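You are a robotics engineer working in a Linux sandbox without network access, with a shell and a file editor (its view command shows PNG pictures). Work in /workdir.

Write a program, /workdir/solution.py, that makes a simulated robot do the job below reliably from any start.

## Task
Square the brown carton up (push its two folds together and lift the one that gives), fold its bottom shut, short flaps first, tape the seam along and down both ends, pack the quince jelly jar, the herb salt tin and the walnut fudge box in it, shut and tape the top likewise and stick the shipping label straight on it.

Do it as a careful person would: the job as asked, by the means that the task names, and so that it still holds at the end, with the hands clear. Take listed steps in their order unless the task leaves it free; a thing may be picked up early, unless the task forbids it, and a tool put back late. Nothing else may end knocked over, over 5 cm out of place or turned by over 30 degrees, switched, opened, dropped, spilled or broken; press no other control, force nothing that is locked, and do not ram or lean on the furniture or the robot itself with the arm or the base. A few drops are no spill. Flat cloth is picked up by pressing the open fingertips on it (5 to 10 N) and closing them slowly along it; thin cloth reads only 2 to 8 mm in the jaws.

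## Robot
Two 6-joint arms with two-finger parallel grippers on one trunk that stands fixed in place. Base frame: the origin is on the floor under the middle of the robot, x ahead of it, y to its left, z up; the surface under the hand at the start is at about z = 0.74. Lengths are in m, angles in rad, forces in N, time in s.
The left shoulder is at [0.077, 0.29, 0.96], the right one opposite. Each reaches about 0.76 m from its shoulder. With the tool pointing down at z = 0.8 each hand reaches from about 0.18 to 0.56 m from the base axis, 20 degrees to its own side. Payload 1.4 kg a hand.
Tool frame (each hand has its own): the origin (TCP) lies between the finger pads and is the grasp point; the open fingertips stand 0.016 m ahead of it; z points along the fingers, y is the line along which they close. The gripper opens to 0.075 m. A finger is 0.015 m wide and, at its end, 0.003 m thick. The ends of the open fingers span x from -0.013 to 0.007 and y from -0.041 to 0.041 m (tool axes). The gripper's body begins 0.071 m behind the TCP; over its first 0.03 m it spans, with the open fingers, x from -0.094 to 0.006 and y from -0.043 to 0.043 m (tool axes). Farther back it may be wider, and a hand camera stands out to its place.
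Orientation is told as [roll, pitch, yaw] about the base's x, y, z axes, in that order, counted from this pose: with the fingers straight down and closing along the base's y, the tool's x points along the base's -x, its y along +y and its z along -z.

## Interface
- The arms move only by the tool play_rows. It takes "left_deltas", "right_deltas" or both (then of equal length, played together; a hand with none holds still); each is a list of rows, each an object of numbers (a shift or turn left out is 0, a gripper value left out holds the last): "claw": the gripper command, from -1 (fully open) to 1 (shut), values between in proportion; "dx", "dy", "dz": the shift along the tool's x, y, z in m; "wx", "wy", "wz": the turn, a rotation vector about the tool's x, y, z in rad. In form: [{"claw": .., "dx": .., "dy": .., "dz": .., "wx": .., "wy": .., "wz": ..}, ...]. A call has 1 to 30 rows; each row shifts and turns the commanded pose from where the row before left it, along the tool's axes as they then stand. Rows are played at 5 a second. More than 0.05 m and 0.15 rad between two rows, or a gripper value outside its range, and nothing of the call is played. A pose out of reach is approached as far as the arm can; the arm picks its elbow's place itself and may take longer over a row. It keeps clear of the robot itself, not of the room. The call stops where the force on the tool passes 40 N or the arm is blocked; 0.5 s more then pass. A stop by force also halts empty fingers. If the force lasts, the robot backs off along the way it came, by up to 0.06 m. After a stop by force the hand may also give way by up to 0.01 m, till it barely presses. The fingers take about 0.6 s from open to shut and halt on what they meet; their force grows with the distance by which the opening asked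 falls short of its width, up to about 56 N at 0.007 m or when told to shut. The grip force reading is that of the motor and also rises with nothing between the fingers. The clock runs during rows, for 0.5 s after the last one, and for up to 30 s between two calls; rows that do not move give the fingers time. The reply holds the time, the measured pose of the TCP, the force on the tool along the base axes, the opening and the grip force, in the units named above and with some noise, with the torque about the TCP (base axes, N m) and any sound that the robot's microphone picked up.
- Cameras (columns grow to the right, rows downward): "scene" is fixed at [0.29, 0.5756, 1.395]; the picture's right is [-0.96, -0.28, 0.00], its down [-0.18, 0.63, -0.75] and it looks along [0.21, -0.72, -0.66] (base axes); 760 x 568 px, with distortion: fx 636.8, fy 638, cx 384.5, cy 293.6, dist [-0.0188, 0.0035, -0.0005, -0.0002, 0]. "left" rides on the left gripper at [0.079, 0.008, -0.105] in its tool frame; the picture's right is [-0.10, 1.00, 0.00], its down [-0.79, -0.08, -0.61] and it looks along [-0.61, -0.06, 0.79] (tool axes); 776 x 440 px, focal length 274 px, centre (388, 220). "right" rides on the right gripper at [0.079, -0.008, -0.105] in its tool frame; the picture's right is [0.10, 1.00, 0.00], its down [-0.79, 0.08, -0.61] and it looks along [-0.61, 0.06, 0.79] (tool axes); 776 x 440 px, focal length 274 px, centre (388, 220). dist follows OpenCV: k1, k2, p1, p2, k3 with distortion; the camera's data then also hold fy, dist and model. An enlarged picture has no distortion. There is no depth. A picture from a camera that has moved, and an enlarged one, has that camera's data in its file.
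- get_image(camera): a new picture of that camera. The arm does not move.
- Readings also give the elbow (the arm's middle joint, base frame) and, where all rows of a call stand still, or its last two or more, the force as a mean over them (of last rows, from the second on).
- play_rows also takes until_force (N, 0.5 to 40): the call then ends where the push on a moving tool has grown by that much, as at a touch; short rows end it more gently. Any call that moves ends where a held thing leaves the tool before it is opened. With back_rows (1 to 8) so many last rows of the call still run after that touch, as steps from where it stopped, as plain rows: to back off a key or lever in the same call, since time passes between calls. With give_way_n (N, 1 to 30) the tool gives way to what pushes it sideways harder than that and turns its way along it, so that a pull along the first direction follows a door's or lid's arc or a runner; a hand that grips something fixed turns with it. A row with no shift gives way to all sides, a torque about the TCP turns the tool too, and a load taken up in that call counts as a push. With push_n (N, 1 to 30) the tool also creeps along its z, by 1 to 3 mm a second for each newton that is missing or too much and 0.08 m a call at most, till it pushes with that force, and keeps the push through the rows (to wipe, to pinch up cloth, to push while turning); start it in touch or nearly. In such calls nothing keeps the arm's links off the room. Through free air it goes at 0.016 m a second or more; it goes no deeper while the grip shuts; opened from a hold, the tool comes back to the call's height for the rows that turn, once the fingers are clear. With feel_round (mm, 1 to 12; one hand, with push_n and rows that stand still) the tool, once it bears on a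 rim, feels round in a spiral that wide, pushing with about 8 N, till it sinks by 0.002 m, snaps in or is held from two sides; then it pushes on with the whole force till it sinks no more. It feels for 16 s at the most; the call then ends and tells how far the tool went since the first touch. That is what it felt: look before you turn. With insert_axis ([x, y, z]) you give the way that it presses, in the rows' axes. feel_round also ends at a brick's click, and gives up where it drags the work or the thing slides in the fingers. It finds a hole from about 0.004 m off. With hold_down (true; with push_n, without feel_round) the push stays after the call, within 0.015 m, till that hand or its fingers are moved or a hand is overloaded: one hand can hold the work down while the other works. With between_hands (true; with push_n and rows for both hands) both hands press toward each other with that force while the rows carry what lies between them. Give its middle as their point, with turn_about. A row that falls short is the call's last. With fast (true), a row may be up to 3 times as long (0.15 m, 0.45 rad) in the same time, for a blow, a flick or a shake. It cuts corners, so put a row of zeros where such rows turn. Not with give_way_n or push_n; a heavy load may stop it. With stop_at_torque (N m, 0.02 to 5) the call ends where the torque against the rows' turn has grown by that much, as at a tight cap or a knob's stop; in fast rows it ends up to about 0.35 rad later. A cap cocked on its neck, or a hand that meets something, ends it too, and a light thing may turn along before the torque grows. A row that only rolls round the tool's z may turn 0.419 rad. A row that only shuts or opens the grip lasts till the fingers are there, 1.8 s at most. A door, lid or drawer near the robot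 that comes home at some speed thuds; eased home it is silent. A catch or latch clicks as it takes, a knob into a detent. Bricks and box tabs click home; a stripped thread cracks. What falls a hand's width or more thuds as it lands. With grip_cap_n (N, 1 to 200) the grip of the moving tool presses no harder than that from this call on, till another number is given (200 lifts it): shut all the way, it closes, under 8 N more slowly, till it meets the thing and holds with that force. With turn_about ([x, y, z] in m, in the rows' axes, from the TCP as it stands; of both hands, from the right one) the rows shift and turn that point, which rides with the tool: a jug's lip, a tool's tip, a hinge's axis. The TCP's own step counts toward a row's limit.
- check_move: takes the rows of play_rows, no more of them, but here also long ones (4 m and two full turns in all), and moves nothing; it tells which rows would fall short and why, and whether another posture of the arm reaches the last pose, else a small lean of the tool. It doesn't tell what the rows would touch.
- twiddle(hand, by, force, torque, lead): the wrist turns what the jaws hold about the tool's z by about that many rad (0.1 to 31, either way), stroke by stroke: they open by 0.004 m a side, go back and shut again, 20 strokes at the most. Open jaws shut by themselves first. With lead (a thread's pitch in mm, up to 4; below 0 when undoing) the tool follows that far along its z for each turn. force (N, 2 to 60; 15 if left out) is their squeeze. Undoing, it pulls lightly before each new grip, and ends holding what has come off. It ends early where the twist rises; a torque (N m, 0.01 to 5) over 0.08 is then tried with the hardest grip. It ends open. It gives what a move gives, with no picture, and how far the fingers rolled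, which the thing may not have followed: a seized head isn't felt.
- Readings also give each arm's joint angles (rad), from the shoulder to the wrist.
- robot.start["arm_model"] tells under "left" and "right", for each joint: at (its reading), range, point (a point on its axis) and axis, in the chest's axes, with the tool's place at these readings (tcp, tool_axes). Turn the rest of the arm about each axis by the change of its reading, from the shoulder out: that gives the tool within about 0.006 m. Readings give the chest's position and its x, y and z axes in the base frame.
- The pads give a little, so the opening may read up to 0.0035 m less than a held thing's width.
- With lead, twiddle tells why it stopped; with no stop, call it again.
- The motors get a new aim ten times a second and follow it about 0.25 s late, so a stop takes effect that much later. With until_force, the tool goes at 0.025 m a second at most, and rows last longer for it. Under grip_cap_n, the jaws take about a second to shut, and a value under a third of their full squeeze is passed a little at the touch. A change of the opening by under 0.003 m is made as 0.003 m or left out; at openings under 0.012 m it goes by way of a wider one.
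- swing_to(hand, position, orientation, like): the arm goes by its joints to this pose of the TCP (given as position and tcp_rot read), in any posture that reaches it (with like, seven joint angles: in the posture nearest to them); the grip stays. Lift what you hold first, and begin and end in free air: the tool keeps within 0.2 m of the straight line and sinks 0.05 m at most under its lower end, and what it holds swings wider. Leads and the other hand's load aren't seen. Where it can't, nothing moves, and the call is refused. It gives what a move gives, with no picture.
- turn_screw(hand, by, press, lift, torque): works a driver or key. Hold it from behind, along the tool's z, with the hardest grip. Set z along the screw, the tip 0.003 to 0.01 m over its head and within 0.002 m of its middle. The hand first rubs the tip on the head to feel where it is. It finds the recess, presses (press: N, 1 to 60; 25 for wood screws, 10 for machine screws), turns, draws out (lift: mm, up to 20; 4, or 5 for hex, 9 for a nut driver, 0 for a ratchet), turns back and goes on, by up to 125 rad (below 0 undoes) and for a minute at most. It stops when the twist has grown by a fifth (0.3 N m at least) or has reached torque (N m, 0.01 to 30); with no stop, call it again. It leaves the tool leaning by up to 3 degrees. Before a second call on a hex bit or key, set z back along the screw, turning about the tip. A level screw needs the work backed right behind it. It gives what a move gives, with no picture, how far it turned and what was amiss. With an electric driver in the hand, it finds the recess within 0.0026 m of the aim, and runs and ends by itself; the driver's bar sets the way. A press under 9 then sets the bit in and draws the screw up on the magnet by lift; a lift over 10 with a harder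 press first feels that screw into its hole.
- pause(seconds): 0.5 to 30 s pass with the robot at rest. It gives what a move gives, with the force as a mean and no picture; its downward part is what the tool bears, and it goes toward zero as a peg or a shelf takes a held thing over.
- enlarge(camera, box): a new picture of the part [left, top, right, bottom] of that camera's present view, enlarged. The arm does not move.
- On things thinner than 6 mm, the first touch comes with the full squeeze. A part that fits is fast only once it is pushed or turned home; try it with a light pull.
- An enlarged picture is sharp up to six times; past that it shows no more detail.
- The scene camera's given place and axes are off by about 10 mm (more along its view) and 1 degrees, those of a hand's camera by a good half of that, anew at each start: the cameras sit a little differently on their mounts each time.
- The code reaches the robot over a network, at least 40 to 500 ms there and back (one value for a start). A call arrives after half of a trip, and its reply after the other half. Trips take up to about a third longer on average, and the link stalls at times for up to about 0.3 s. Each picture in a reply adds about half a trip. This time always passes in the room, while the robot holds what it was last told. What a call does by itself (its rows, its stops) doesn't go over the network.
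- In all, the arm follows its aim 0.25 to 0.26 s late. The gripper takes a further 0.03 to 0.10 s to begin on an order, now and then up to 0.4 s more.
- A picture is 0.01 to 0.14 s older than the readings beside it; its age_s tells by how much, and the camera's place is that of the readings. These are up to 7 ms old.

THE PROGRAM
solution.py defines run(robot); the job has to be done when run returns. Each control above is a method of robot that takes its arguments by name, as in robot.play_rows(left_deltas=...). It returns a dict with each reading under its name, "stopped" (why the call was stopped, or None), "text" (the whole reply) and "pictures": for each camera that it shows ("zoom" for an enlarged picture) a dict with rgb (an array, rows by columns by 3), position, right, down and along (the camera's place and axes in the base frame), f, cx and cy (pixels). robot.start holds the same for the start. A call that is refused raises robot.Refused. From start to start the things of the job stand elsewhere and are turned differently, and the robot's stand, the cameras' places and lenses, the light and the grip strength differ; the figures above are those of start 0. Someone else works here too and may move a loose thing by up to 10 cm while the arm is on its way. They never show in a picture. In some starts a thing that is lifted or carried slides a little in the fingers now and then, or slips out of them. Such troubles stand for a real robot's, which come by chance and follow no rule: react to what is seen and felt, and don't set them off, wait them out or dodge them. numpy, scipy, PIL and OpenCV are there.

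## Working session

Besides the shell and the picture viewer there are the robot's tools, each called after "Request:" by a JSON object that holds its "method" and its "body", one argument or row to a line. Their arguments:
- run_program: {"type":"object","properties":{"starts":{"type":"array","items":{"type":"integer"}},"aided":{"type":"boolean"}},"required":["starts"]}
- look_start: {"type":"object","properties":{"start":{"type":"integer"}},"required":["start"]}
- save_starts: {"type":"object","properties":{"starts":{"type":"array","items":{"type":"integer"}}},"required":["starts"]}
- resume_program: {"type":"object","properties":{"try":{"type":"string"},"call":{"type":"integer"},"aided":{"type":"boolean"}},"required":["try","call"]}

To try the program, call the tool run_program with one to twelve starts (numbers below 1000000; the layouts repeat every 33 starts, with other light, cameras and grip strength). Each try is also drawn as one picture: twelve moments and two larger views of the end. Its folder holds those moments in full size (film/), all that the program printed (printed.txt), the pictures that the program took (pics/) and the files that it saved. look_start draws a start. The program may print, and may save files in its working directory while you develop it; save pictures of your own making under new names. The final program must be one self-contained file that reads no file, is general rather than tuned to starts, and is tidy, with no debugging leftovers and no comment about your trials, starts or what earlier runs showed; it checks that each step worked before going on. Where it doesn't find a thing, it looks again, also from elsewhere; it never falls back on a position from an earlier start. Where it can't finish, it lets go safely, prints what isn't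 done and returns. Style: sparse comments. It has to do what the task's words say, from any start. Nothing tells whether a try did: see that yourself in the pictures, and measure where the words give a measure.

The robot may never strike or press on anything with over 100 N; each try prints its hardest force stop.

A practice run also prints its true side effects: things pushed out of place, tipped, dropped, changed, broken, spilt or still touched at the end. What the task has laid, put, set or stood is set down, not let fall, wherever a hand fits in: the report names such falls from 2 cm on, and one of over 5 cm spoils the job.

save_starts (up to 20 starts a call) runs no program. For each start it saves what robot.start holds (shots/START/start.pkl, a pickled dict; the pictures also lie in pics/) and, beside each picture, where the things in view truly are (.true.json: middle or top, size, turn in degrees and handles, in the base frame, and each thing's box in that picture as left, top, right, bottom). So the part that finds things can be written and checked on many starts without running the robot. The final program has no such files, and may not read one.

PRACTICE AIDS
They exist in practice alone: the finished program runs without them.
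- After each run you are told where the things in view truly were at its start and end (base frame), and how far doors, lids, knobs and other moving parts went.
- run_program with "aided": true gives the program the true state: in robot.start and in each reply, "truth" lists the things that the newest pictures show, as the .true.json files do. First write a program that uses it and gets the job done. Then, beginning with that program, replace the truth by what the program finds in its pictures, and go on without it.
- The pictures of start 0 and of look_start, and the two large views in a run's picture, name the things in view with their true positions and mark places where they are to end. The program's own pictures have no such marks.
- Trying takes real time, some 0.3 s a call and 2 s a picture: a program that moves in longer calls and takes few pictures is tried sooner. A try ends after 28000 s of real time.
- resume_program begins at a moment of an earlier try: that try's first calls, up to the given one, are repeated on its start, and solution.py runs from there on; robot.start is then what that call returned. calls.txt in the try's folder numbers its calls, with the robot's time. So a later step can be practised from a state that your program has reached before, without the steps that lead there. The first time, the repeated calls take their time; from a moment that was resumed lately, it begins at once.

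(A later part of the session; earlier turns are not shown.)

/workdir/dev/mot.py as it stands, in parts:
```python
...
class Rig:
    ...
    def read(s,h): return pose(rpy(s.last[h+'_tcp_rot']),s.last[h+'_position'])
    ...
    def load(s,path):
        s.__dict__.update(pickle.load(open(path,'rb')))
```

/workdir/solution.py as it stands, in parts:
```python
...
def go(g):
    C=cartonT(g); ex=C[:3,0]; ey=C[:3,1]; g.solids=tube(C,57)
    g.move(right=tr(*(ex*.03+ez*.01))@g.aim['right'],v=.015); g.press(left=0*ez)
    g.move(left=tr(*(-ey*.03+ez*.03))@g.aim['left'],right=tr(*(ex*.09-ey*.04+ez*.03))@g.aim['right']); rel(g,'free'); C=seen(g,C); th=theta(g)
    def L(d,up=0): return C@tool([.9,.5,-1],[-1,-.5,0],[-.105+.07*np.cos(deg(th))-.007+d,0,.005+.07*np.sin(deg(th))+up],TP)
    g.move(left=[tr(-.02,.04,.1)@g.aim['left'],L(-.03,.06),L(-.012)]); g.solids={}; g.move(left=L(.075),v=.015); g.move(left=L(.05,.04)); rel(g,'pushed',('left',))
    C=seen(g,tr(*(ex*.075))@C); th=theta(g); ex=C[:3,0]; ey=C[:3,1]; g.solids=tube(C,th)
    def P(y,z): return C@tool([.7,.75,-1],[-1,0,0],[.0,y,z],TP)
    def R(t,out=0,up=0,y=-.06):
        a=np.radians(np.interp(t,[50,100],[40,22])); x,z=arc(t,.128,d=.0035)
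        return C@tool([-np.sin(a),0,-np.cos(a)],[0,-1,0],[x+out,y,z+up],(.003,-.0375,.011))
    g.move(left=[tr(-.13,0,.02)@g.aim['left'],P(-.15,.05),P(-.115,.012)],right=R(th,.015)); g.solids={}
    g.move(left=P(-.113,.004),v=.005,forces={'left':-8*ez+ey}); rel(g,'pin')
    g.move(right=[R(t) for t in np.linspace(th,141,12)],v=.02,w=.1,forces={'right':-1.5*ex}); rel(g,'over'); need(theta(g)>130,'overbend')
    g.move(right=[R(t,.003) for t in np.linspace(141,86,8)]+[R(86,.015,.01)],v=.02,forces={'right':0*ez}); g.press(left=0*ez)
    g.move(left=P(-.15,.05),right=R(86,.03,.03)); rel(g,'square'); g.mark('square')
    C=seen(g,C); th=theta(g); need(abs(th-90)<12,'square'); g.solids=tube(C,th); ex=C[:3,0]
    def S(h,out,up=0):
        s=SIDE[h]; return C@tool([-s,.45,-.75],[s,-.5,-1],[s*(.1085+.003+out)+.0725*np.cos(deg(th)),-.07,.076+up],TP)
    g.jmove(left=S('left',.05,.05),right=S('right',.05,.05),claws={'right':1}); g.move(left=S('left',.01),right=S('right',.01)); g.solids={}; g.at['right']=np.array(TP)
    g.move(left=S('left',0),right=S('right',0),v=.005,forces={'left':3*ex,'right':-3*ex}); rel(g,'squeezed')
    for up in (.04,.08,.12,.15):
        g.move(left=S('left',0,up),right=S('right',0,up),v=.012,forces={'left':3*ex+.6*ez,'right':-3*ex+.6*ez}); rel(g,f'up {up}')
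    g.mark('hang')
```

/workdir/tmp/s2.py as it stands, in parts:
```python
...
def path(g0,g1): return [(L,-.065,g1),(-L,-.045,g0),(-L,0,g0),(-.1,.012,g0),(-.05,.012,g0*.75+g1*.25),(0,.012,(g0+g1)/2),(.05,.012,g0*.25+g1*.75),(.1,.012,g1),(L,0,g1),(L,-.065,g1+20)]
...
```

```bash
cd /workdir; cat dev/world.py dev/exp.py dev/gun.py tmp/dry.sh
```

```text
from vis import *
from scipy.spatial import cKDTree
def shell(lo,hi,step):
    g=[np.linspace(a,b,max(2,int(round((b-a)/step))+1)) for a,b in zip(lo,hi)]
    P=np.stack(np.meshgrid(*g,indexing='ij'),-1).reshape(-1,3)
    return P[(np.isclose(P,lo)|np.isclose(P,hi)).any(1)]
def finger_points():
    Z=[.016,0,-.02,-.037,-.052,-.066]; out=[]
    for z in (.016,.008,0,-.01,-.02,-.03,-.04,-.052,-.064):
        lo=np.interp(-z,np.negative(Z),[-.002,-.018,-.038,-.057,-.093,-.093]); t=np.interp(-z,np.negative(Z),[.003,.005,.012,.02,.025,.025])
        out+=[[x,y,z] for x in np.linspace(lo,.007,2+int((.007-lo)/.016)) for y in (0,t)]
    return np.array(out)
FINGER=finger_points()
_a=np.linspace(0,2*np.pi,10,endpoint=False)
PALM=np.vstack([shell([-.095,-.042,-.086],[.007,.042,-.062],.02),[[-.044+.029*np.cos(t),.029*np.sin(t),z] for t in _a for z in np.arange(-.1,-.2,-.02)],
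   shell([.077,-.019,-.132],[.099,.019,-.11],.02),[[x,0,-.122] for x in np.arange(-.01,.08,.015)]])
def hand_cloud(width):
    F=FINGER+[0,width/2,0]
    return np.vstack([F,F*[1,-1,1],PALM])
def arm_balls(hand,q):
    P=chain(hand,q)[1]; t=np.linspace(0,1,8)[:,None]
    return np.vstack([np.c_[P[1]+(P[2]-P[1])*t,np.full(8,.045)],np.c_[P[2]+(P[3]-P[2])*t,np.full(8,.04)],np.c_[P[3]+(P[4]-P[3])*t[::3],np.full(3,.04)]])
def box(T,lo,hi):
    lo,hi=np.array(lo,float),np.array(hi,float); return ('box',inv(T@tr(*(lo+hi)/2)),(hi-lo)/2)
def cyl(T,r,z0,z1): return ('cyl',inv(T@tr(z=(z0+z1)/2)),np.array([r,(z1-z0)/2]))
def sdf(solid,P):
    kind,Ti,half=solid; Q=pt(Ti,P)
    d=np.abs(Q)-half if kind=='box' else np.stack([np.hypot(Q[...,0],Q[...,1]),np.abs(Q[...,2])],-1)-half
    return np.linalg.norm(np.maximum(d,0),axis=-1)+np.minimum(d.max(-1),0)
SLAB=box(np.eye(4),[-.2,-.39,.82],[.163,.39,.896])
def solids(truth):
    S={'slab':SLAB,'table':box(np.eye(4),[.24,-1,.7],[1,1,.74])}
    for k,t in truth.items():
        if 'size' in t and 'centre' in t and k not in('brown carton','shipping label','red tape gun'):
            T=pose(rz(np.radians(t['yaw'])),t['centre']); s=np.array(t['size'])/2
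            S[k.split()[-1]]=cyl(T,s[0],-s[2],s[2]) if k[0] in 'qh' else box(T,-s,s)
    return S
def body_cloud(hand,T,width):
    H=pt(T,hand_cloud(width)); return np.vstack([np.c_[H,np.zeros(len(H))],arm_balls(hand,ik(hand,T)[0])[4:]])
def clearances(S,poses,widths):
    B={h:body_cloud(h,T,widths[h]) for h,T in poses.items()}; out={}
    for h,P in B.items():
        for k,s in S.items():
            Q=P[len(FINGER)*2:] if k=='table' else P
            out[h[0]+'-'+k]=(sdf(s,Q[:,:3])-Q[:,3]).min()
    if len(B)==2:
        a,b=B.values(); out['arms']=(np.linalg.norm(a[:,None,:3]-b[None,:,:3],axis=2)-a[:,None,3]-b[None,:,3]).min()
    return out
from world import *
TP=(.003,0,.016)
def start(robot,go,mark=None):
    g=Rig(robot)
    if mark and not os.environ.get('DRY'): g.load(mark)
    elif mark:
        g.load(mark); robot.T=dict(g.cmd)
    else:
        g.scene={k:v for k,v in robot.start['pictures']['scene'].items() if k!='rgb'}
    try: go(g)
    except SystemExit as e: print(e)
    finally: g.save()
def flatC(g):
    c=g.truth['brown carton']; return pose(rz(np.radians(c['yaw'])),[*c['centre'][:2],.74])
def look(g,tag,hands=HANDS,cam='scene'): g.show(tag,hands); g.pic(cam); g.state()
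def brief(g,tag,hands=HANDS):
    g.pic('scene'); t=g.truth; c=t['brown carton']
    o=f"[{g.n}] {tag}"
    for h in hands: o+=f" {h[0]}:e={np.round((g.now(h)-g.aim[h])[:3,3]*1000).astype(int)} F={np.round(g.last[h+'_force']).astype(int)}"
    w=[v['now'] if 'back' not in k else 180-v['now'] for k,v in t.items() if 'wall' in k and v['n']==g.n]
    print(o,'c',c['centre'],c['yaw'],c['tilt'],'wall',w[:1])

ez=np.array([0,0,1.])
def arc(th,r=.145,d=0): th=np.radians(th); return .105+r*np.cos(th)+d*np.sin(th),.0035+r*np.sin(th)-d*np.cos(th)
def fresh(g):
    n=max(t['n'] for t in g.truth.values() if 'now' in t); return {k:t for k,t in g.truth.items() if t['n']==n}
def theta(g):
    n,w=max((v['n'],v['now'] if 'back' not in k else round(180-v['now'],1)) for k,v in g.truth.items() if 'wall' in k); return w
def cartonT(g):
    th=np.radians(theta(g)); u=np.array([np.cos(th),0,np.sin(th)]); n=np.array([np.sin(th),0,-np.cos(th)]); X=np.array([1.,0,0]); Y=np.array([0,1.,0])
    mid={'front':np.array([0,0,.00175]),'right':[.105,0,.0035]+.0725*u+.00175*n,'back':[0,0,.00525]+.145*u,'left':[-.105,0,.0035]+.0725*u-.00175*n}
    ax={'front':-X,'right':-u,'back':X,'left':u}; P=[];Q=[];A=[];B=[]
    for k,t in fresh(g).items():
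        w=k.split()
        if k=='brown carton': P.append(mid['front']); Q.append(t['centre'])
        elif w[-1]=='wall': P.append(mid[w[0]]); Q.append(t['centre']); A.append(-Y); B.append(t['axis'])
        elif w[-1]=='flap':
            s=1 if w[1]=='top' else -1
            P.append(mid[w[0]]+Y*s*(.053 if w[0] in('front','back') else .049)); Q.append(t['pivot']); A.append(-s*ax[w[0]]); B.append(t['axis'])
    P,Q=np.array(P),np.array(Q); R=Rotation.align_vectors(np.r_[Q-Q.mean(0),np.array(B)*.07],np.r_[P-P.mean(0),np.array(A)*.07])[0].as_matrix()
    return pose(R,Q.mean(0)-R@P.mean(0))
def flaps(g): return ' '.join(f"{k.split()[0][0]}{k.split()[1][0]}={t['now']:.0f}" for k,t in sorted(fresh(g).items(),key=lambda a:a[0].split()[::-1]) if 'flap' in k and abs(t['now'])>1.5)
def rel(g,tag,hands=HANDS,cam='scene'):
    g.pic(cam); C=cartonT(g); o=f"[{g.n}] {tag}"
    for h in hands: o+=f" {h[0]}:{np.round(pt(inv(C)@g.now(h),TP)*1000).astype(int)} e={np.round(C[:3,:3].T@(g.now(h)-g.aim[h])[:3,3]*1000).astype(int)}"
    print(o,'c',C[:3,3].round(3),np.round(Rotation.from_matrix(C[:3,:3]).as_euler('xyz',degrees=True)).astype(int),'wall',theta(g),flaps(g))

def deg(a): return np.radians(a)
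def tube(C,th=90,fl={}):
    """Panels of the carton as solids; fl: flap angles by key like 'rb'."""
    t=deg(th); u=np.array([np.cos(t),0,np.sin(t)]); X=np.array([1.,0,0]); Y=np.array([0,1.,0]); A=np.array([-.105,0,.0035]); B=-A*[1,1,-1]; S={}
    for k,o,d,L,h in (('f',A,X,.21,.053),('r',B,u,.145,.049),('b',B+.145*u,-X,.21,.053),('l',A+.145*u,-u,.145,.049)):
        W=C@pose(np.c_[d,Y,np.cross(d,Y)],o); S[k+'w']=box(W,[0,-h,-.0035],[L,h,0])
        for e,s in (('b',-1),('t',1)):
            F=W@pose(rx(s*deg(fl.get(k+e,0))),[0,s*h,0]); S[k+e]=box(F,[.0035,min(0,s*.0735),-.0035],[L-.0035,max(0,s*.0735),0])
    return S

MOUNT={h:pose(np.linalg.svd(np.array([[s*.1,1,0],[-.79,s*.08,-.61],[-.61,s*.06,.79]]).T)[0]@np.linalg.svd(np.array([[s*.1,1,0],[-.79,s*.08,-.61],[-.61,s*.06,.79]]).T)[2],[.079,-s*.008,-.105]) for h,s in SIDE.items()}
def viewpose(g,h,target,d,dist,S={}):
    d=np.array(d,float); d/=np.linalg.norm(d); best=(-9,None); S=dict(solids(g.truth),**S)
    for u in (-.5,0,.5):
      for v in (-.5,-.3):
        B=tool([u,v,1],[1,0,0],[0,0,0])[:3,:3]
        for a in np.arange(0,6.28,.3):
            T=pose(tool(d,[.3,.5,.1],[0,0,0])[:3,:3]@rz(a)@B.T,target-d*dist)@inv(g.mnt[h]@MOUNT[h])
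            m=ik(h,T)[1]
            if m<.08: continue
            c=min(min(clearances(S,{h:T},{h:.075}).values()),pt(T,TP)[2]-.76)
            sc=min(m,.4)+min(c,.03)*20-abs(u)*.2
            if c>.012 and sc>best[0]: best=(sc,T)
    return best[1]
def closeup(g,h,target,size):
    p=g.pic(h); u=project(p,target); w=size/np.linalg.norm(target-p['T'][:3,3])*p['f']/2
    u=np.clip(u,[w,w*.75],[776-w,440-w*.75]); return g.zoom(h,[u[0]-w,u[1]-w*.75,u[0]+w,u[1]+w*.75])

DRY=bool(os.environ.get('DRY'))
def need(ok,what):
    if not DRY and not ok: raise SystemExit('FAILED '+what)
def seen(g,C): return C if DRY else cartonT(g)
def flap(g,k):
    n={'l':'left','r':'right','f':'front','b':'back'}[k[0]]+(' bottom' if k[1]=='b' else ' top')+' flap'; return g.truth[n]['now']
def upright(x,y,yaw,flipped=True):
    """Carton frame of a squared carton standing at x,y; yaw = pull direction (toward its left end)."""
    if flipped: return pose(rz(deg(yaw)),[x,y,.74])@pose(np.array([[-1,0,0],[0,0,-1],[0,-1,0.]]),[0,.076,.1265])
from exp import *
ROLLER=np.array([.1415,-.0505,.029])
def gun_solids(G): return {'roll':cyl(G@tr(.037,.0075),.0545,0,.058),'roller':cyl(G@tr(.1415,-.0505),.012,0,.056),'handle':box(G,[-.1535,-.028,.014],[-.03,-.006,.044]),'plate':box(G,[-.045,-.045,0],[.135,-.01,.003])}
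_a=np.linspace(0,2*np.pi,16,endpoint=False)
GUN=np.vstack([[[.037+.0545*np.cos(t),.0075+.0545*np.sin(t),z] for t in _a for z in (0,.029,.058)],[[.1415+.012*np.cos(t),-.0505+.012*np.sin(t),z] for t in _a[::2] for z in (0,.029,.056)],shell([-.1535,-.028,.014],[-.03,-.006,.044],.025)])
def gun_at(B,s,z,gam,side=0):
    """B: frame on the carton's top, x along the pull; roller axis at (s,z); gam: handle's elevation."""
    c,n=np.cos(deg(gam)),np.sin(deg(gam)); X=np.array([-c,0,-n]); Y=np.array([-n,0,c]); R=np.c_[X,Y,np.cross(X,Y)]
    return B@pose(R,np.array([s,side,z])-R@ROLLER)
def grasp(xg,tau,flip=1): return tool([np.sin(deg(tau)),0,-np.cos(deg(tau))],[-flip,0,0],[xg,-.017,.008],TP)
#!/bin/bash
cd /workdir; cp solution.py /tmp/keep.py; sed -i 's/theta(g)<[0-9]*/0/' solution.py; python3 dev/dry.py ${1:-3} > /tmp/dry.txt 2>&1; cp /tmp/keep.py solution.py
grep -E "^CLOSE|^NOTE" /tmp/dry.txt | cut -c1-200 | head -40; tail -${2:-1} /tmp/dry.txt | cut -c1-400
```

View /workdir/start0/pics/000_scene.png

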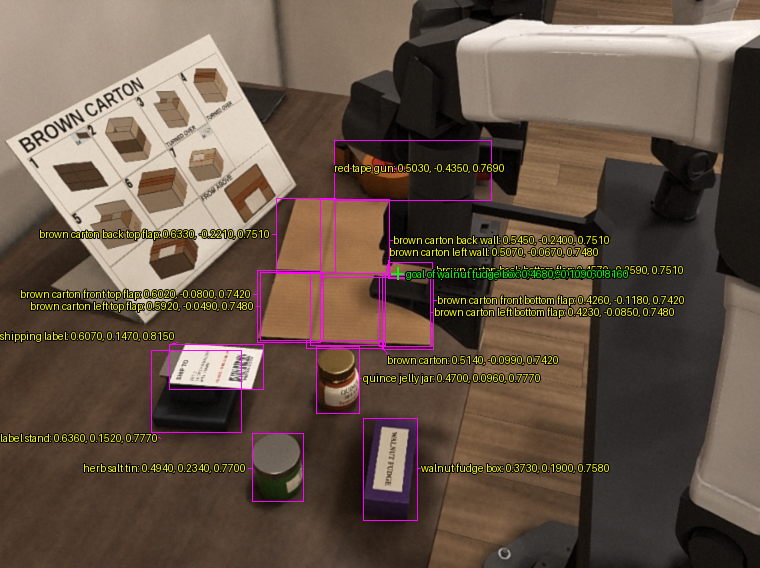

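```bash
cd /workdir; cat dev/vis.py dev/dry.py; cat shots/3/pics/*scene.true.json | head -c 5000; ls runs/029_start3 runs/030_start3 runs/030_start3/film
```

```text
import cv2
from scipy.ndimage import map_coordinates
from mot import *
TABLE=0.74
def project(p,X,T=None):
    Y=pt(inv(p['T'] if T is None else T),X); z=np.maximum(Y[...,2:],1e-3)
    return Y[...,:2]/z*p['f']+[p['cx'],p['cy']]
def rays(p,uv,T=None):
    T=p['T'] if T is None else T; uv=np.asarray(uv,float)
    d=np.concatenate([(uv-[p['cx'],p['cy']])/p['f'],np.ones(uv.shape[:-1]+(1,))],-1)
    return d@T[:3,:3].T
def onplane(p,uv,z):
    d=rays(p,uv); o=p['T'][:3,3]; return o+d*((z-o[2])/np.minimum(d[...,2:],-1e-3))
def undist(p):
    if p.get('dist') is None: return p
    K=np.array([[p['f'],0,p['cx']],[0,p.get('fy',p['f']),p['cy']],[0,0,1]]); K2=K.copy(); K2[1,1]=p['f']
    q=dict(p); q['rgb']=cv2.undistort(p['rgb'],K,np.array(p['dist'],float),None,K2); q['dist']=None; return q
def topdown(p,z,box,res=.002):
    xs=np.arange(box[0],box[2],res); ys=np.arange(box[1],box[3],res)
    G=np.stack(np.broadcast_arrays(xs[:,None],ys[None],z),-1); uv=project(p,G).astype(np.float32)
    return cv2.remap(p['rgb'],uv[...,0],uv[...,1],cv2.INTER_LINEAR)

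# ---- hand shape
PROFILE=np.array([[.007,.016,.003],[-.002,.016,.003],[.007,0,.005],[-.018,0,.005],[.007,-.02,.012],[-.038,-.02,.012],[.007,-.037,.02],[-.057,-.037,.02],[.007,-.052,.025],[-.093,-.052,.025],[.007,-.066,.025],[-.093,-.066,.025]])
def corners(lo,hi): return np.array([[x,y,z] for x in (lo[0],hi[0]) for y in (lo[1],hi[1]) for z in (lo[2],hi[2])])
def hand_parts(width):
    parts=[]
    for s in (-1,1):
        for k in range(0,10,2):
            P=PROFILE[k:k+4]
            parts.append(np.array([[x,s*(width/2+t*u),z] for x,z,t in P for u in (0,1)]))
    parts.append(corners([-.097,-.043,-.087],[.007,.043,-.060]))
    parts.append(corners([-.073,-.029,-.2],[-.015,.029,-.087]))
    return parts
def own_mask(p,hand,width,grow=9):
    m=np.zeros(p['rgb'].shape[:2],np.uint8); T=inv(p['T'])@p['hands'][hand]
    for P in hand_parts(width):
        Y=pt(T,P); Y=Y[Y[:,2]>.01]
        if len(Y)>2:
            uv=np.clip(Y[:,:2]/Y[:,2:]*p['f']+[p['cx'],p['cy']],-3000,3000)
            cv2.fillConvexPoly(m,cv2.convexHull(uv.astype(np.int32)),1)
    return cv2.dilate(m,np.ones((2*grow+1,)*2,np.uint8))>0

def solve(f,x,steps=4,eps=1e-5):
    """Gauss-Newton; f gives residuals in sigmas and the count of those that may be outliers."""
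    x=np.array(x,float)
    for _ in range(steps):
        r,n=f(x); w=np.ones(len(r)); w[:n]=1/(1+r[:n]**2)
        J=np.array([f(x+eps*e)[0]-r for e in np.eye(len(x))]).T/eps
        x-=np.linalg.solve(J.T@(J*w[:,None]),J.T@(w*r))
    return x

def seg(a,b,n,step=.008):
    a,b=np.array(a,float),np.array(b,float); k=max(2,int(np.linalg.norm(b-a)/step))
    P=a+(b-a)*((np.arange(k)+.5)/k)[:,None]
    return np.c_[P,np.tile((b-a)/np.linalg.norm(b-a),(k,1)),np.tile(n,(k,1))]
def flat_edges():
    z=lambda x:.0075+.005*min(1,(x+.105)/.145)
    E=[seg([-.105,-.046,z(-.105)],[-.105,.046,z(-.105)],[-1,0,0]),seg([.25,-.05,z(1)],[.25,.05,z(1)],[1,0,0])]
    for s in (-1,1):
        for x,n,y in ((-.1015,-1,.12),(.2465,1,.124)): E.append(seg([x,s*.057,z(x)],[x,s*y,z(x)],[n,0,0]))
        E.append(seg([-.098,s*.1225,z(-.098)],[.034,s*.1225,z(.034)],[0,s,0]))
        E.append(seg([.047,s*.1265,z(1)],[.243,s*.1265,z(1)],[0,s,0]))
    return np.vstack(E)
def moved(E,T): return np.c_[pt(T,E[:,:3]),E[:,3:6]@T[:3,:3].T,E[:,6:9]@T[:3,:3].T]
def find_edges(p,F,E,reach,least,signed=True):
    """Strongest step of F across each model edge: (index, pixel, outward normal)."""
    uv=project(p,E[:,:3]); t=project(p,E[:,:3]+E[:,3:6]*.001)-uv; t/=np.linalg.norm(t,axis=1)[:,None]+1e-9
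    n=t[:,::-1]*[1,-1]; n*=np.where(((project(p,E[:,:3]+E[:,6:9]*.001)-uv)*n).sum(1)<0,-1,1)[:,None]
    s=np.arange(-reach-1,reach+1.01,.5)
    G=uv[:,None,None]+s[None,:,None,None]*n[:,None,None]+np.arange(-2,3)[None,None,:,None]*t[:,None,None]
    V=map_coordinates(F,[G[...,1],G[...,0]],order=1,cval=np.nan).mean(2)
    D=V[:,:-4]-V[:,4:]
    if not signed: D=np.abs(D)
    seen=np.isfinite(D[:,D.shape[1]//2]); D=np.nan_to_num(D)
    k=np.clip((D*(1-.4*(s[2:-2]/reach)**2)).argmax(1),1,D.shape[1]-2); i=np.arange(len(D))
    a,b,c=D[i,k-1],D[i,k],D[i,k+1]
    ok=seen&(b>least)&(b>=a)&(b>=c)&(a!=0)&(c!=0)
    off=s[k+2]+.25*(a-c)/np.minimum(a-2*b+c,-1e-9)
    return np.flatnonzero(ok),(uv+off[:,None]*n)[ok],n[ok],seen
def logred(p):
    F=np.log(cv2.GaussianBlur(p['rgb'][...,0].astype(np.float32),(0,0),.6)+8); F[p['mask']]=np.nan; return F
def planar(x,z=TABLE): return pose(rz(x[2]),[x[0],x[1],z])

SIGMA=np.r_[np.radians([.7,.8,1,1.5,2,4]),[.006]*3,np.radians([.5]*3)]
def camera_of(p,y):
    return fk(p['cam'],p['q']+y[:6])@pose(rotv(y[9:12]),y[6:9])@p['mount']
def matches(pics):
    sift=cv2.SIFT_create(1500,contrastThreshold=0.012); K=[];D=[];out=[]
    for p in pics:
        k,d=sift.detectAndCompute(cv2.cvtColor(p['rgb'],cv2.COLOR_RGB2GRAY),(~p['mask']).astype(np.uint8))
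        K.append(rays(p,np.array([x.pt for x in k])-.25+PIX,np.eye(4))); D.append(np.sqrt(d/d.sum(1,keepdims=True)))
    for i in range(len(pics)):
        for j in range(i):
            S=D[i]@D[j].T; o=np.argpartition(-S,1,axis=1)[:,:2]; r=np.arange(len(S))
            d=2-2*S[r[:,None],o]
            a=np.flatnonzero((d[:,0]<.6*d[:,1])&(S.argmax(0)[o[:,0]]==r)); u,v=K[i][a],K[j][o[a,0]]
            ok=np.abs(skew(pics[i]['T'],pics[j]['T'],u,v))<.15; u,v=u[ok],v[ok]
            if len(u)<12: continue
            _,m=cv2.findEssentialMat(u[:,:2],v[:,:2],np.eye(3),cv2.RANSAC,.999,1.2/pics[i]['f'])
            if m is not None and m.sum()>=10:
                k=np.flatnonzero(m); k=k[::1+len(k)//60]; out.append((i,j,u[k],v[k]))
    return out
PIX=0.0
def skew(A,B,u,v):
    u=u@A[:3,:3].T; v=v@B[:3,:3].T; t=B[:3,3]-A[:3,3]
    a,b=np.cross(t,u),np.cross(t,v)
    return (a*v).sum(1)/np.sqrt((a*a+b*b).sum(1))
def nudge(T,v): return T@pose(rotv(v[3:]),v[:3])
def calibrate(pics,M,x,rounds,carton,fix=0):
    """x: joint offsets and camera mount of each arm, then the flat carton's x, y and yaw."""
    E=flat_edges(); N=len(pics); col={'left':0,'right':12}; e=1e-6; I=np.eye(6)*e; x=x.copy()
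    loose=np.r_[[.0007]*3,[.002]*3]
    for sigma,reach in rounds:
        terms=[]
        for i,j,u,v in M:
            terms.append(((i,j),lambda A,B,u=u,v=v:skew(A,B,u,v)*pics[0]['f'],.6))
        for i,p in enumerate(pics if carton else []):
            W=moved(E,planar(x[24:])); d=W[:,:3]-p['T'][:3,3]
            far=np.flatnonzero((d*W[:,6:]).sum(1)/np.linalg.norm(d,axis=1)>-.12)
            k,uv,n,_=find_edges(p,logred(p),W[far],reach,.12)
            terms.append(((i,N),lambda A,B,p=p,P=E[far[k],:3],uv=uv,n=n:((project(p,pt(B,P),A)-uv)*n).sum(1),.5))
        for _ in range(2):
            C=[p['T'] for p in pics]+[planar(x[24:])]
            H=np.zeros((6*N+30,)*2); g=np.zeros(6*N+30); left=[]
            def add(idx,J,r,w): H[np.ix_(idx,idx)]+=J.T@(J*w[:,None]); g[idx]+=J.T@(w*r)
            for (i,j),f,share in terms:
                r=f(C[i],C[j]); left.append(np.abs(r))
                J=np.array([f(nudge(C[i],d),C[j])-r for d in I]+[f(C[i],nudge(C[j],d))-r for d in I]).T/e
                add(np.r_[6*i:6*i+6,6*j:6*j+6],J,r,share/(sigma**2+r*r))
            for i,p in enumerate(pics):
                k=col[p['cam']]; y=x[k:k+12]
                def miss(y): D=inv(camera_of(p,y))@C[i]; return np.r_[D[:3,3],logr(D[:3,:3])]
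                r=miss(y); J=np.c_[np.eye(6),np.array([miss(y+d)-r for d in np.eye(12)*e]).T/e]
                add(np.r_[6*i:6*i+6,6*N+6+k:6*N+18+k],J,r,loose**-2)
            add(np.r_[6*N+6:6*N+30],np.eye(24),x[:24],np.tile(SIGMA,2)**-2)
            add(np.r_[6*N:6*N+6],np.eye(6),np.zeros(6),np.array([1+fix,1+fix,1e12,1e12,1e12,1+fix]))
            d=-np.linalg.solve(H,g)
            for i,p in enumerate(pics): p['T']=nudge(p['T'],d[6*i:6*i+6])
            x[:24]+=d[6*N+6:]; x[24:26]+=C[N][:2,:2]@d[6*N:6*N+2]; x[26]+=d[6*N+5]
    a=np.concatenate(left[:len(M)]); b=np.concatenate(left[len(M):]) if carton else np.zeros(1)
    return x,(np.median(a),np.median(b),len(a),len(b))
"""dry run: python3 dev/dry.py START  (kinematic dummy, blank pictures)"""
import sys,os,json,pickle,runpy; sys.path.insert(0,'/workdir/dev')
from kin import *
class Dummy:
    class Refused(Exception): pass
    def __init__(s,n):
        s.start=pickle.load(open(f'/workdir/shots/{n}/start.pkl','rb')); T={}
        for c in ['scene','left','right']:
            for t in json.load(open(f'/workdir/shots/{n}/pics/000_{c}.true.json'))['things']: T[t['name']]=t
        s.start['truth']=list(T.values())
        s.T={h:pose(rpy(s.start[h+'_tcp_rot']),s.start[h+'_position']) for h in SIDE}; s.t=0; s.w={h:.075 for h in SIDE}
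        s.X={}
        for h in SIDE:
            p=s.start['pictures'][h]; s.X[h]=inv(s.T[h])@pose(np.c_[p['right'],p['down'],p['along']],p['position'])
    def reply(s):
        r=dict(stopped=None,text='',time=round(s.t,1),pictures={})
        for h in SIDE:
            r[h+'_position']=list(s.T[h][:3,3]); r[h+'_tcp_rot']=list(Rotation.from_matrix(s.T[h][:3,:3]@DOWN).as_euler('xyz'))
            r[h+'_force']=[0,0,0]; r[h+'_moment']=[0,0,0]; r[h+'_width']=s.w[h]; r[h+'_grip_force']=0
        return r
    def play_rows(s,left_deltas=None,right_deltas=None,**k):
        for h,rows in (('left',left_deltas),('right',right_deltas)):
            for r in rows or []:
                v=np.array([r.get(k,0) for k in ('dx','dy','dz','wx','wy','wz')]); s.T[h]=s.T[h]@pose(rotv(v[3:]),v[:3])
                if 'claw' in r: s.w[h]=round((1-r['claw'])*.0375,4)
        s.t+=.7+.2*len(left_deltas or right_deltas); return s.reply()
    def swing_to(s,hand,position,orientation): s.T[hand]=pose(rpy(orientation),position); s.t+=2; return s.reply()
    def check_move(s,**k): return dict(text='',stopped=None)
    def pause(s,seconds): s.t+=seconds; return s.reply()
    def get_image(s,camera):
        p=dict(s.start['pictures'][camera])
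        if camera in SIDE:
            C=s.T[camera]@s.X[camera]; p.update(position=C[:3,3],right=C[:3,0],down=C[:3,1],along=C[:3,2])
        return dict(stopped=None,pictures={camera:p})
    def enlarge(s,camera,box): return dict(stopped=None,pictures={'zoom':s.get_image(camera)['pictures'][camera]})
if __name__=='__main__':
    os.makedirs('/tmp/dry',exist_ok=True); os.chdir('/tmp/dry'); os.environ['DRY']='1'
    d=Dummy(int(sys.argv[1])); runpy.run_path('/workdir/solution.py')['run'](d); print('dry ok',d.t)
{"time_s": 0.0, "things": [{"name": "brown carton", "centre": [0.445, -0.167, 0.742], "size": [0.21, 0.106, 0.004], "yaw": -90.0, "tilt": 0, "foot_top_z": [0.74, 0.743]}, {"name": "quince jelly jar", "centre": [0.446, 0.01, 0.777], "size": [0.054, 0.054, 0.075], "yaw": -90.0, "tilt": 0, "foot_top_z": [0.74, 0.815], "box": [330, 200, 368, 259]}, {"name": "brown carton inside", "top": [0.398, -0.167, 0.816], "size": [0.198, 0.133], "yaw": -90.0}, {"name": "herb salt tin", "centre": [0.446, 0.11, 0.77], "size": [0.052, 0.052, 0.06], "yaw": -90.0, "tilt": 0, "foot_top_z": [0.74, 0.8], "box": [311, 179, 344, 223]}, {"name": "walnut fudge box", "centre": [0.317, 0.093, 0.758], "size": [0.11, 0.05, 0.036], "yaw": 64.0, "tilt": 0, "foot_top_z": [0.74, 0.776], "box": [229, 200, 272, 262]}, {"name": "shipping label", "centre": [0.559, 0.05, 0.815], "size": [0.064, 0.1, 0.0], "yaw": -90.0, "tilt": 0, "foot_top_z": [0.814, 0.816], "box": [370, 160, 444, 197]}, {"name": "brown carton left bottom flap", "centre": [0.359, -0.135, 0.748], "handles": [[0.331, -0.158, 0.749]], "moves": "turns", "axis": [0.0, -1.0, 0.03], "pivot": [0.396, -0.135, 0.748], "now": 0.0, "shut_open": [90.0, 0.0], "box": [287, 284, 371, 366]}, {"name": "brown carton front bottom flap", "centre": [0.355, -0.167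, 0.742], "handles": [[0.327, -0.133, 0.742]], "moves": "turns", "axis": [0.0, 1.0, 0.0], "pivot": [0.392, -0.167, 0.742], "now": 0.0, "shut_open": [90.0, 0.0], "box": [286, 300, 369, 409]}, {"name": "brown carton left wall", "centre": [0.445, -0.135, 0.748], "moves": "turns", "axis": [-1.0, 0.0, 0.0], "pivot": [0.445, -0.207, 0.749], "now": 2.0, "shut_open": [90.0, 0.0], "box": [335, 264, 440, 349]}, {"name": "brown carton back bottom flap", "centre": [0.355, -0.312, 0.751], "handles": [[0.327, -0.346, 0.751]], "moves": "turns", "axis": [0.0, -1.0, 0.0], "pivot": [0.392, -0.312, 0.751], "now": 0.0, "shut_open": [90.0, 0.0], "box": [317, 351, 439, 504]}, {"name": "brown carton right bottom flap", "centre": [0.359, -0.345, 0.744], "handles": [[0.331, -0.321, 0.743]], "moves": "turns", "axis": [0.0, 1.0, -0.03], "pivot": [0.396, -0.345, 0.744], "now": -0.0, "shut_open": [90.0, 0.0], "box": [381, 480, 439, 504]}, {"name": "brown carton back wall", "centre": [0.445, -0.312, 0.751], "moves": "turns", "axis": [-1.0, 0.0, 0.0], "pivot": [0.445, -0.417, 0.749], "now": 178.0, "shut_open": [90.0, 0.0], "box": [369, 325, 526, 482]}, {"name": "brown carton left top flap", "centre": [0.532, -0.135, 0.748], "handles": [[0.56, -0.135, 0.748]], "moves": "turns", "axis": [0.0, 1.0, -0.03], "pivot": [0.495, -0.135, 0.748], "now": 0.0, "shut_open": [90.0, 0.0], "box": [399, 253, 488, 326]}, {"name": "brown carton front top flap", "centre": [0.536, -0.167, 0.742], "handles": [[0.564, -0.167, 0.742]], "moves": "turns", "axis": [0.0, -1.0, 0.0], "pivot": [0.499, -0.167, 0.742], "now": 0.0, "shut_open": [90.0, 0.0], "box": [443, 254, 488, 327]}, {"name": "brown carton right wall", "centre": [0.445, -0.345, 0.744], "moves": "turns", "axis": [-1.0, 0.0, 0.0], "pivot": [0.445, -0.272, 0.743], "now":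 2.0, "shut_open": [90.0, 0.0], "box": [443, 451, 522, 482]}, {"name": "label stand", "centre": [0.589, 0.05, 0.777], "size": [0.09, 0.105, 0.075], "yaw": -90.0, "tilt": 0, "foot_top_z": [0.74, 0.815], "box": [389, 161, 464, 233]}]}runs/029_start3:
calls.txt
film
film.png
log.pkl
mark_end.pkl
mark_p55.pkl
pics
printed.txt
solution.py

runs/030_start3:
calls.txt
film
film.png
log.pkl
pics
printed.txt
solution.py

runs/030_start3/film:
00_0s.png
01_12s.png
02_24s.png
03_36s.png
04_41s.png
05_45s.png
06_49s.png
07_61s.png
08_66s.png
09_74s.png
10_78s.png
11_80s.png
```

```bash
cd /workdir; python3 - <<'E'
import re
s=open('solution.py').read()
s=s.replace("right=tr(*(ex*.09-ey*.04+ez*.03))@g.aim['right']","right=tr(*(ex*.085+ez*.0))@g.aim['right']")
open('solution.py','w').write(s)
E
bash tmp/dry.sh 3 3
```

```text
CLOSE 32 {'l-fb': -1, 'r-rb': 2}
CLOSE 33 {'l-bb': 2}
CLOSE 34 {'l-bb': 3}
CLOSE 36 {'l-lw': -1}
CLOSE 40 {'l-bb': -1, 'l-lb': -2}
    assert m>0,(h,qb,m)
           ^^^
AssertionError: ('right', array([-0.7405,  0.6362,  1.5722,  1.3805,  0.6765, -2.0922]), np.float64(-0.03321947820794513))
```

```bash
cd /workdir; cat tmp/lay.py; cat tmp/s2.py; python3 - <<'E'
import sys; sys.path.insert(0,'tmp')
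import json
for n in range(33):
    T={}
    for c in ['scene','left','right']:
        for t in json.load(open(f'shots/{n}/pics/000_{c}.true.json'))['things']: T[t['name']]=t
    f=lambda k:(f"{T[k]['centre'][0]:.2f},{T[k]['centre'][1]:+.2f},{T[k]['yaw']:+4.0f}" if k in T else ' '*15)
    print(f'{n:2}',*[f(k) for k in ('brown carton','red tape gun','label stand','quince jelly jar','herb salt tin','walnut fudge box')],sep=' | ')
print([k for k in T])
E
```

```text
import sys,json; sys.path.insert(0,'/workdir/dev')
from vis import *
def truth(n):
    T={}
    for c in ['scene','left','right']:
        for t in json.load(open(f'/workdir/shots/{n}/pics/000_{c}.true.json'))['things']: T[t['name']]=t
    return T
if __name__=='__main__':
  ims=[]; S=230
  for n in range(33):
    T=truth(n); im=np.full((int(.95*S),int(1.25*S),3),255,np.uint8)
    px=lambda P:np.round(np.c_[(.5-P[:,1])*S,(.9-P[:,0])*S]).astype(np.int32)
    def rect(c,yaw,lo,hi,col):
        P=pt(pose(rz(np.radians(yaw)),[c[0],c[1],0]),[[lo[0],lo[1],0],[hi[0],lo[1],0],[hi[0],hi[1],0],[lo[0],hi[1],0]]); cv2.fillPoly(im,[px(P)],col)
    rect((0,0),0,(-.05,-.38),(.16,.38),(200,200,200))
    for y in (.3,-.3): cv2.circle(im,tuple(px(np.array([[.06,y]]))[0].tolist()),4,(0,0,0),-1)
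    for k,t in T.items():
        if k=='brown carton': rect(t['centre'],t['yaw'],(-.105,-.126),(.25,.126),(90,160,210)); rect(t['centre'],t['yaw'],(-.105,-.053),(.105,.053),(60,120,170))
        elif 'size' in t and 'centre' in t:
            col={'qu':(0,0,150),'he':(0,130,0),'wa':(150,0,120),'sh':(230,230,0),'la':(0,0,0),'re':(0,0,255)}.get(k[:2],(128,128,128)); s=np.array(t['size'][:2])/2
            rect(t['centre'],t['yaw'],-s,s,col)
    cv2.putText(im,str(n),(4,16),0,.55,(0,0,0),1); cv2.rectangle(im,(0,0),im.shape[1::-1],(0,0,0),1); ims.append(im)
  ims+= [ims[0]*0]*2
  cv2.imwrite('tmp/a.png',np.vstack([np.hstack(ims[i:i+5]) for i in range(0,35,5)]))
import sys; sys.path[:0]=['/workdir/dev','/workdir/tmp']
from gun import *
from scipy.spatial.distance import cdist
L=.1085+.012
def path(g0,g1): return [(L,-.065,g1),(-L,-.045,g0),(-L,0,g0),(-.1,.012,g0),(-.05,.012,g0*.75+g1*.25),(0,.012,(g0+g1)/2),(.05,.012,g0*.25+g1*.75),(.1,.012,g1),(L,0,g1),(L,-.065,g1+20)]
out=[]
for yaw in range(90,151,15):
 for x in (.40,.44,.48,.52):
  for y in (-.3,-.25,-.2,-.15,-.1):
   best=(-1,)
   for tau in (0,15,30,45):
      H=grasp(-.06 if tau>20 else -.075,tau,-1); m=9;c=9; R={}
      for top in (.853,.923):
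        B=pose(rz(deg(yaw)),[x,y,top]); R[top]=[]
        for s,z,gm in path(78,30):
            G=gun_at(B,s,z,gm); m=min(m,ik('right',G@H)[1])
            if m<.1: break
            P=np.vstack([body_cloud('right',G@H,.022)[::2],np.c_[pt(G,GUN),GUN[:,0]*0]]); c=min(c,(sdf(SLAB,P[:,:3])-P[:,3]).min()); R[top].append(P)
        if m<.1: break
      if m<.1 or c<.012: continue
      res=[]
      for top in R:
        B=pose(rz(deg(yaw)),[x,y,top]); P=np.vstack(R[top]); b=(-1,)
        for s in (-.04,.03):
          for be in (25,45,65):
            for ti in (20,40,60):
              for ro in (0,):
                z=np.array([-np.cos(deg(be))*np.cos(deg(ti)),np.sin(deg(be))*np.cos(deg(ti)),-np.sin(deg(ti))])
                T=B@tool(z,[0,0,-1],[s,-.052,0],TP)@rot(rz(ro)); ml=ik('left',T)[1]
                if ml<.1: continue
                Q=body_cloud('left',T,0)[::2]; d=(cdist(Q[:,:3],P[:,:3])-Q[:,3:]-P[:,3]).min(); sc=min(ml/20,d)
                if sc>b[0]: b=(round(sc,3),s,be,ti,round(ml,2),round(d*1000))
        res.append(b)
      sc=min(m/20,c,res[0][0],res[1][0])
      if sc>best[0]: best=(round(sc,3),yaw,x,y,tau,round(m,2),round(c*1000),res)
   if best[0]>.008: print(str(best).replace('np.float64',''))
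 0 | 0.51,-0.10, -78 | 0.50,-0.43, +12 | 0.64,+0.15, -79 | 0.47,+0.10,-117 | 0.49,+0.23, -77 | 0.37,+0.19, +99
 1 | 0.45,-0.07,-110 |                 | 0.56,+0.12, -71 | 0.42,+0.13,-100 | 0.39,+0.23, -81 | 0.28,+0.20,+121
 2 | 0.44,-0.18, -95 |                 |                 | 0.45,+0.03, -88 | 0.47,+0.13, -97 | 0.36,+0.07,-101
 3 | 0.45,-0.17, -90 |                 | 0.59,+0.05, -90 | 0.45,+0.01, -90 | 0.45,+0.11, -90 | 0.32,+0.09, +64
 4 | 0.49,-0.23, -78 | 0.45,-0.56,  -2 | 0.58,-0.03, -88 | 0.43,-0.03, -83 | 0.45,+0.09, -75 | 0.33,-0.05,+148
 5 | 0.52,-0.19, -63 | 0.55,-0.52, +23 |                 | 0.48,+0.08,-100 | 0.51,+0.18, -92 | 0.39,+0.12, -75
 6 |                 |                 |                 | 0.50,+0.17,-102 | 0.50,+0.25, -82 | 0.39,+0.18, -61
 7 | 0.44,-0.16,-112 |                 |                 | 0.38,+0.04, -97 | 0.43,+0.15, -55 | 0.31,+0.15, +83
 8 | 0.47,+0.01,-108 |                 | 0.63,+0.20, -73 | 0.43,+0.18, -99 | 0.46,+0.28, -94 | 0.33,+0.23, -44
 9 | 0.47,-0.10, -73 |                 |                 | 0.45,+0.17, -86 | 0.44,+0.28,-107 | 0.34,+0.17, +48
10 | 0.39,-0.14, -98 |                 |                 | 0.41,+0.04,-102 | 0.43,+0.17, -73 | 0.30,+0.10,-179
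11 | 0.41,-0.15, -63 | 0.45,-0.48,  -1 |                 | 0.41,+0.10, -67 | 0.42,+0.21, -56 | 0.27,+0.14,-151
12 | 0.47,-0.16, -88 |                 |                 | 0.44,+0.07, -84 | 0.46,+0.16, -97 | 0.34,+0.07, -76
13 | 0.44,-0.15,-117 |                 |                 | 0.43,+0.08, -86 | 0.45,+0.17, -89 | 0.32,+0.12, -41
14 | 0.44,-0.07, -79 | 0.46,-0.44, -15 |                 | 0.46,+0.10,-113 | 0.48,+0.19, -78 | 0.34,+0.18, -23
15 | 0.49,-0.13,-116 |                 |                 | 0.50,+0.05, -75 | 0.50,+0.15, -79 | 0.41,+0.08, -73
16 | 0.50,-0.20, -99 |                 | 0.58,+0.03,-109 | 0.45,+0.02, -95 | 0.41,+0.14, -98 | 0.33,+0.10,+109
17 | 0.47,-0.18, -75 |                 |                 | 0.47,+0.09, -88 | 0.44,+0.18,-105 | 0.32,+0.13, +90
18 | 0.41,-0.21, -83 |                 |                 | 0.40,+0.01, -90 | 0.42,+0.14, -85 | 0.29,+0.05, +30
19 | 0.47,-0.06, -87 |                 | 0.59,+0.15, -81 | 0.46,+0.13,-108 | 0.44,+0.23, -90 | 0.33,+0.20, -79
20 | 0.43,-0.10, -85 |                 |                 | 0.45,+0.13,-101 | 0.44,+0.21, -90 | 0.34,+0.16, +11
21 | 0.42,-0.02, -63 |                 | 0.59,+0.21, -87 | 0.45,+0.17, -97 | 0.45,+0.29,-112 | 0.33,+0.25,-121
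22 | 0.48,-0.13, -61 |                 |                 | 0.49,+0.05,-103 | 0.48,+0.14,-105 | 0.38,+0.08,+113
23 | 0.54,-0.11,-108 |                 |                 | 0.52,+0.06,-106 | 0.54,+0.16, -62 | 0.43,+0.13, -95
24 | 0.42,-0.15,-168 | 0.29,-0.37, -51 |                 | 0.59,+0.06,-100 | 0.68,+0.15,-144 | 0.57,+0.18,-122
25 | 0.45,-0.05, -60 |                 | 0.62,+0.15, -53 | 0.44,+0.12,-108 | 0.44,+0.20,-112 | 0.33,+0.19, -96
26 | 0.45,-0.06,-114 |                 |                 | 0.46,+0.13,-104 | 0.47,+0.21, -91 | 0.34,+0.22,-138
27 | 0.50,-0.02, -90 |                 |                 | 0.50,+0.16, -90 | 0.50,+0.26, -90 | 0.40,+0.23,-113
28 | 0.50,-0.12, -70 |                 | 0.59,+0.08, -80 | 0.44,+0.06, -93 | 0.46,+0.18,-104 | 0.37,+0.15, -92
29 | 0.48,-0.18, -96 |                 |                 | 0.43,+0.04, -84 | 0.42,+0.16,-108 | 0.32,+0.10, -73
30 | 0.45,-0.16, -74 |                 |                 | 0.50,+0.14, -99 | 0.51,+0.23, -63 | 0.39,+0.14, +68
31 | 0.51,-0.19,-108 | 0.44,-0.57,  +5 | 0.59,+0.02, -98 | 0.45,+0.04, -82 | 0.45,+0.12, -97 | 0.34,+0.01,-157
32 | 0.52,-0.17, -85 | 0.50,-0.48,  +3 |                 | 0.53,+0.03, -80 | 0.51,+0.11, -95 | 0.36,+0.01, +91
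['brown carton', 'quince jelly jar', 'brown carton inside', 'herb salt tin', 'walnut fudge box', 'shipping label', 'brown carton front bottom flap', 'brown carton back bottom flap', 'brown carton left bottom flap', 'brown carton left wall', 'brown carton back wall', 'red tape gun', 'brown carton left top flap', 'brown carton front top flap', 'brown carton back top flap']
```

```bash
cd /workdir; python3 tmp/lay.py; python3 - <<'E'
import json
for n in range(33):
    T={}
    for c in ['scene','left','right']:
        for t in json.load(open(f'shots/{n}/pics/000_{c}.true.json'))['things']: T[t['name']]=t
    print(n,[k for k in T if 'carton' not in k], T.get('red tape gun',{}).get('centre'))
E
```

```text
0 ['quince jelly jar', 'herb salt tin', 'walnut fudge box', 'shipping label', 'label stand', 'red tape gun'] [0.503, -0.435, 0.769]
1 ['quince jelly jar', 'herb salt tin', 'walnut fudge box', 'shipping label', 'label stand'] None
2 ['quince jelly jar', 'herb salt tin', 'walnut fudge box', 'shipping label'] None
3 ['quince jelly jar', 'herb salt tin', 'walnut fudge box', 'shipping label', 'label stand'] None
4 ['quince jelly jar', 'herb salt tin', 'walnut fudge box', 'shipping label', 'red tape gun', 'label stand'] [0.452, -0.558, 0.769]
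5 ['quince jelly jar', 'herb salt tin', 'walnut fudge box', 'shipping label', 'red tape gun'] [0.552, -0.523, 0.769]
6 ['quince jelly jar', 'herb salt tin', 'walnut fudge box', 'shipping label'] None
7 ['quince jelly jar', 'herb salt tin', 'walnut fudge box', 'shipping label'] None
8 ['quince jelly jar', 'herb salt tin', 'walnut fudge box', 'shipping label', 'label stand'] None
9 ['quince jelly jar', 'herb salt tin', 'walnut fudge box', 'shipping label'] None
10 ['quince jelly jar', 'herb salt tin', 'walnut fudge box', 'shipping label'] None
11 ['quince jelly jar', 'herb salt tin', 'walnut fudge box', 'shipping label', 'red tape gun'] [0.445, -0.483, 0.769]
12 ['quince jelly jar', 'herb salt tin', 'walnut fudge box', 'shipping label'] None
13 ['quince jelly jar', 'herb salt tin', 'walnut fudge box', 'shipping label'] None
14 ['quince jelly jar', 'herb salt tin', 'walnut fudge box', 'shipping label', 'red tape gun'] [0.456, -0.439, 0.769]
15 ['quince jelly jar', 'herb salt tin', 'walnut fudge box', 'shipping label'] None
16 ['quince jelly jar', 'herb salt tin', 'walnut fudge box', 'shipping label', 'label stand'] None
17 ['quince jelly jar', 'herb salt tin', 'walnut fudge box', 'shipping label'] None
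18 ['quince jelly jar', 'herb salt tin', 'walnut fudge box', 'shipping label'] None
19 ['quince jelly jar', 'herb salt tin', 'walnut fudge box', 'shipping label', 'label stand'] None
20 ['quince jelly jar', 'herb salt tin', 'walnut fudge box', 'shipping label'] None
21 ['quince jelly jar', 'herb salt tin', 'walnut fudge box', 'shipping label', 'label stand'] None
22 ['quince jelly jar', 'herb salt tin', 'walnut fudge box', 'shipping label'] None
23 ['quince jelly jar', 'herb salt tin', 'walnut fudge box', 'shipping label'] None
24 ['quince jelly jar', 'herb salt tin', 'walnut fudge box', 'shipping label', 'red tape gun'] [0.295, -0.372, 0.769]
25 ['quince jelly jar', 'herb salt tin', 'walnut fudge box', 'shipping label', 'label stand'] None
26 ['quince jelly jar', 'herb salt tin', 'walnut fudge box', 'shipping label'] None
27 ['quince jelly jar', 'herb salt tin', 'walnut fudge box', 'shipping label'] None
28 ['quince jelly jar', 'herb salt tin', 'walnut fudge box', 'shipping label', 'label stand'] None
29 ['quince jelly jar', 'herb salt tin', 'walnut fudge box', 'shipping label'] None
30 ['quince jelly jar', 'herb salt tin', 'walnut fudge box', 'shipping label'] None
31 ['quince jelly jar', 'herb salt tin', 'walnut fudge box', 'shipping label', 'label stand', 'red tape gun'] [0.443, -0.567, 0.769]
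32 ['quince jelly jar', 'herb salt tin', 'walnut fudge box', 'shipping label', 'red tape gun'] [0.502, -0.483, 0.769]
```

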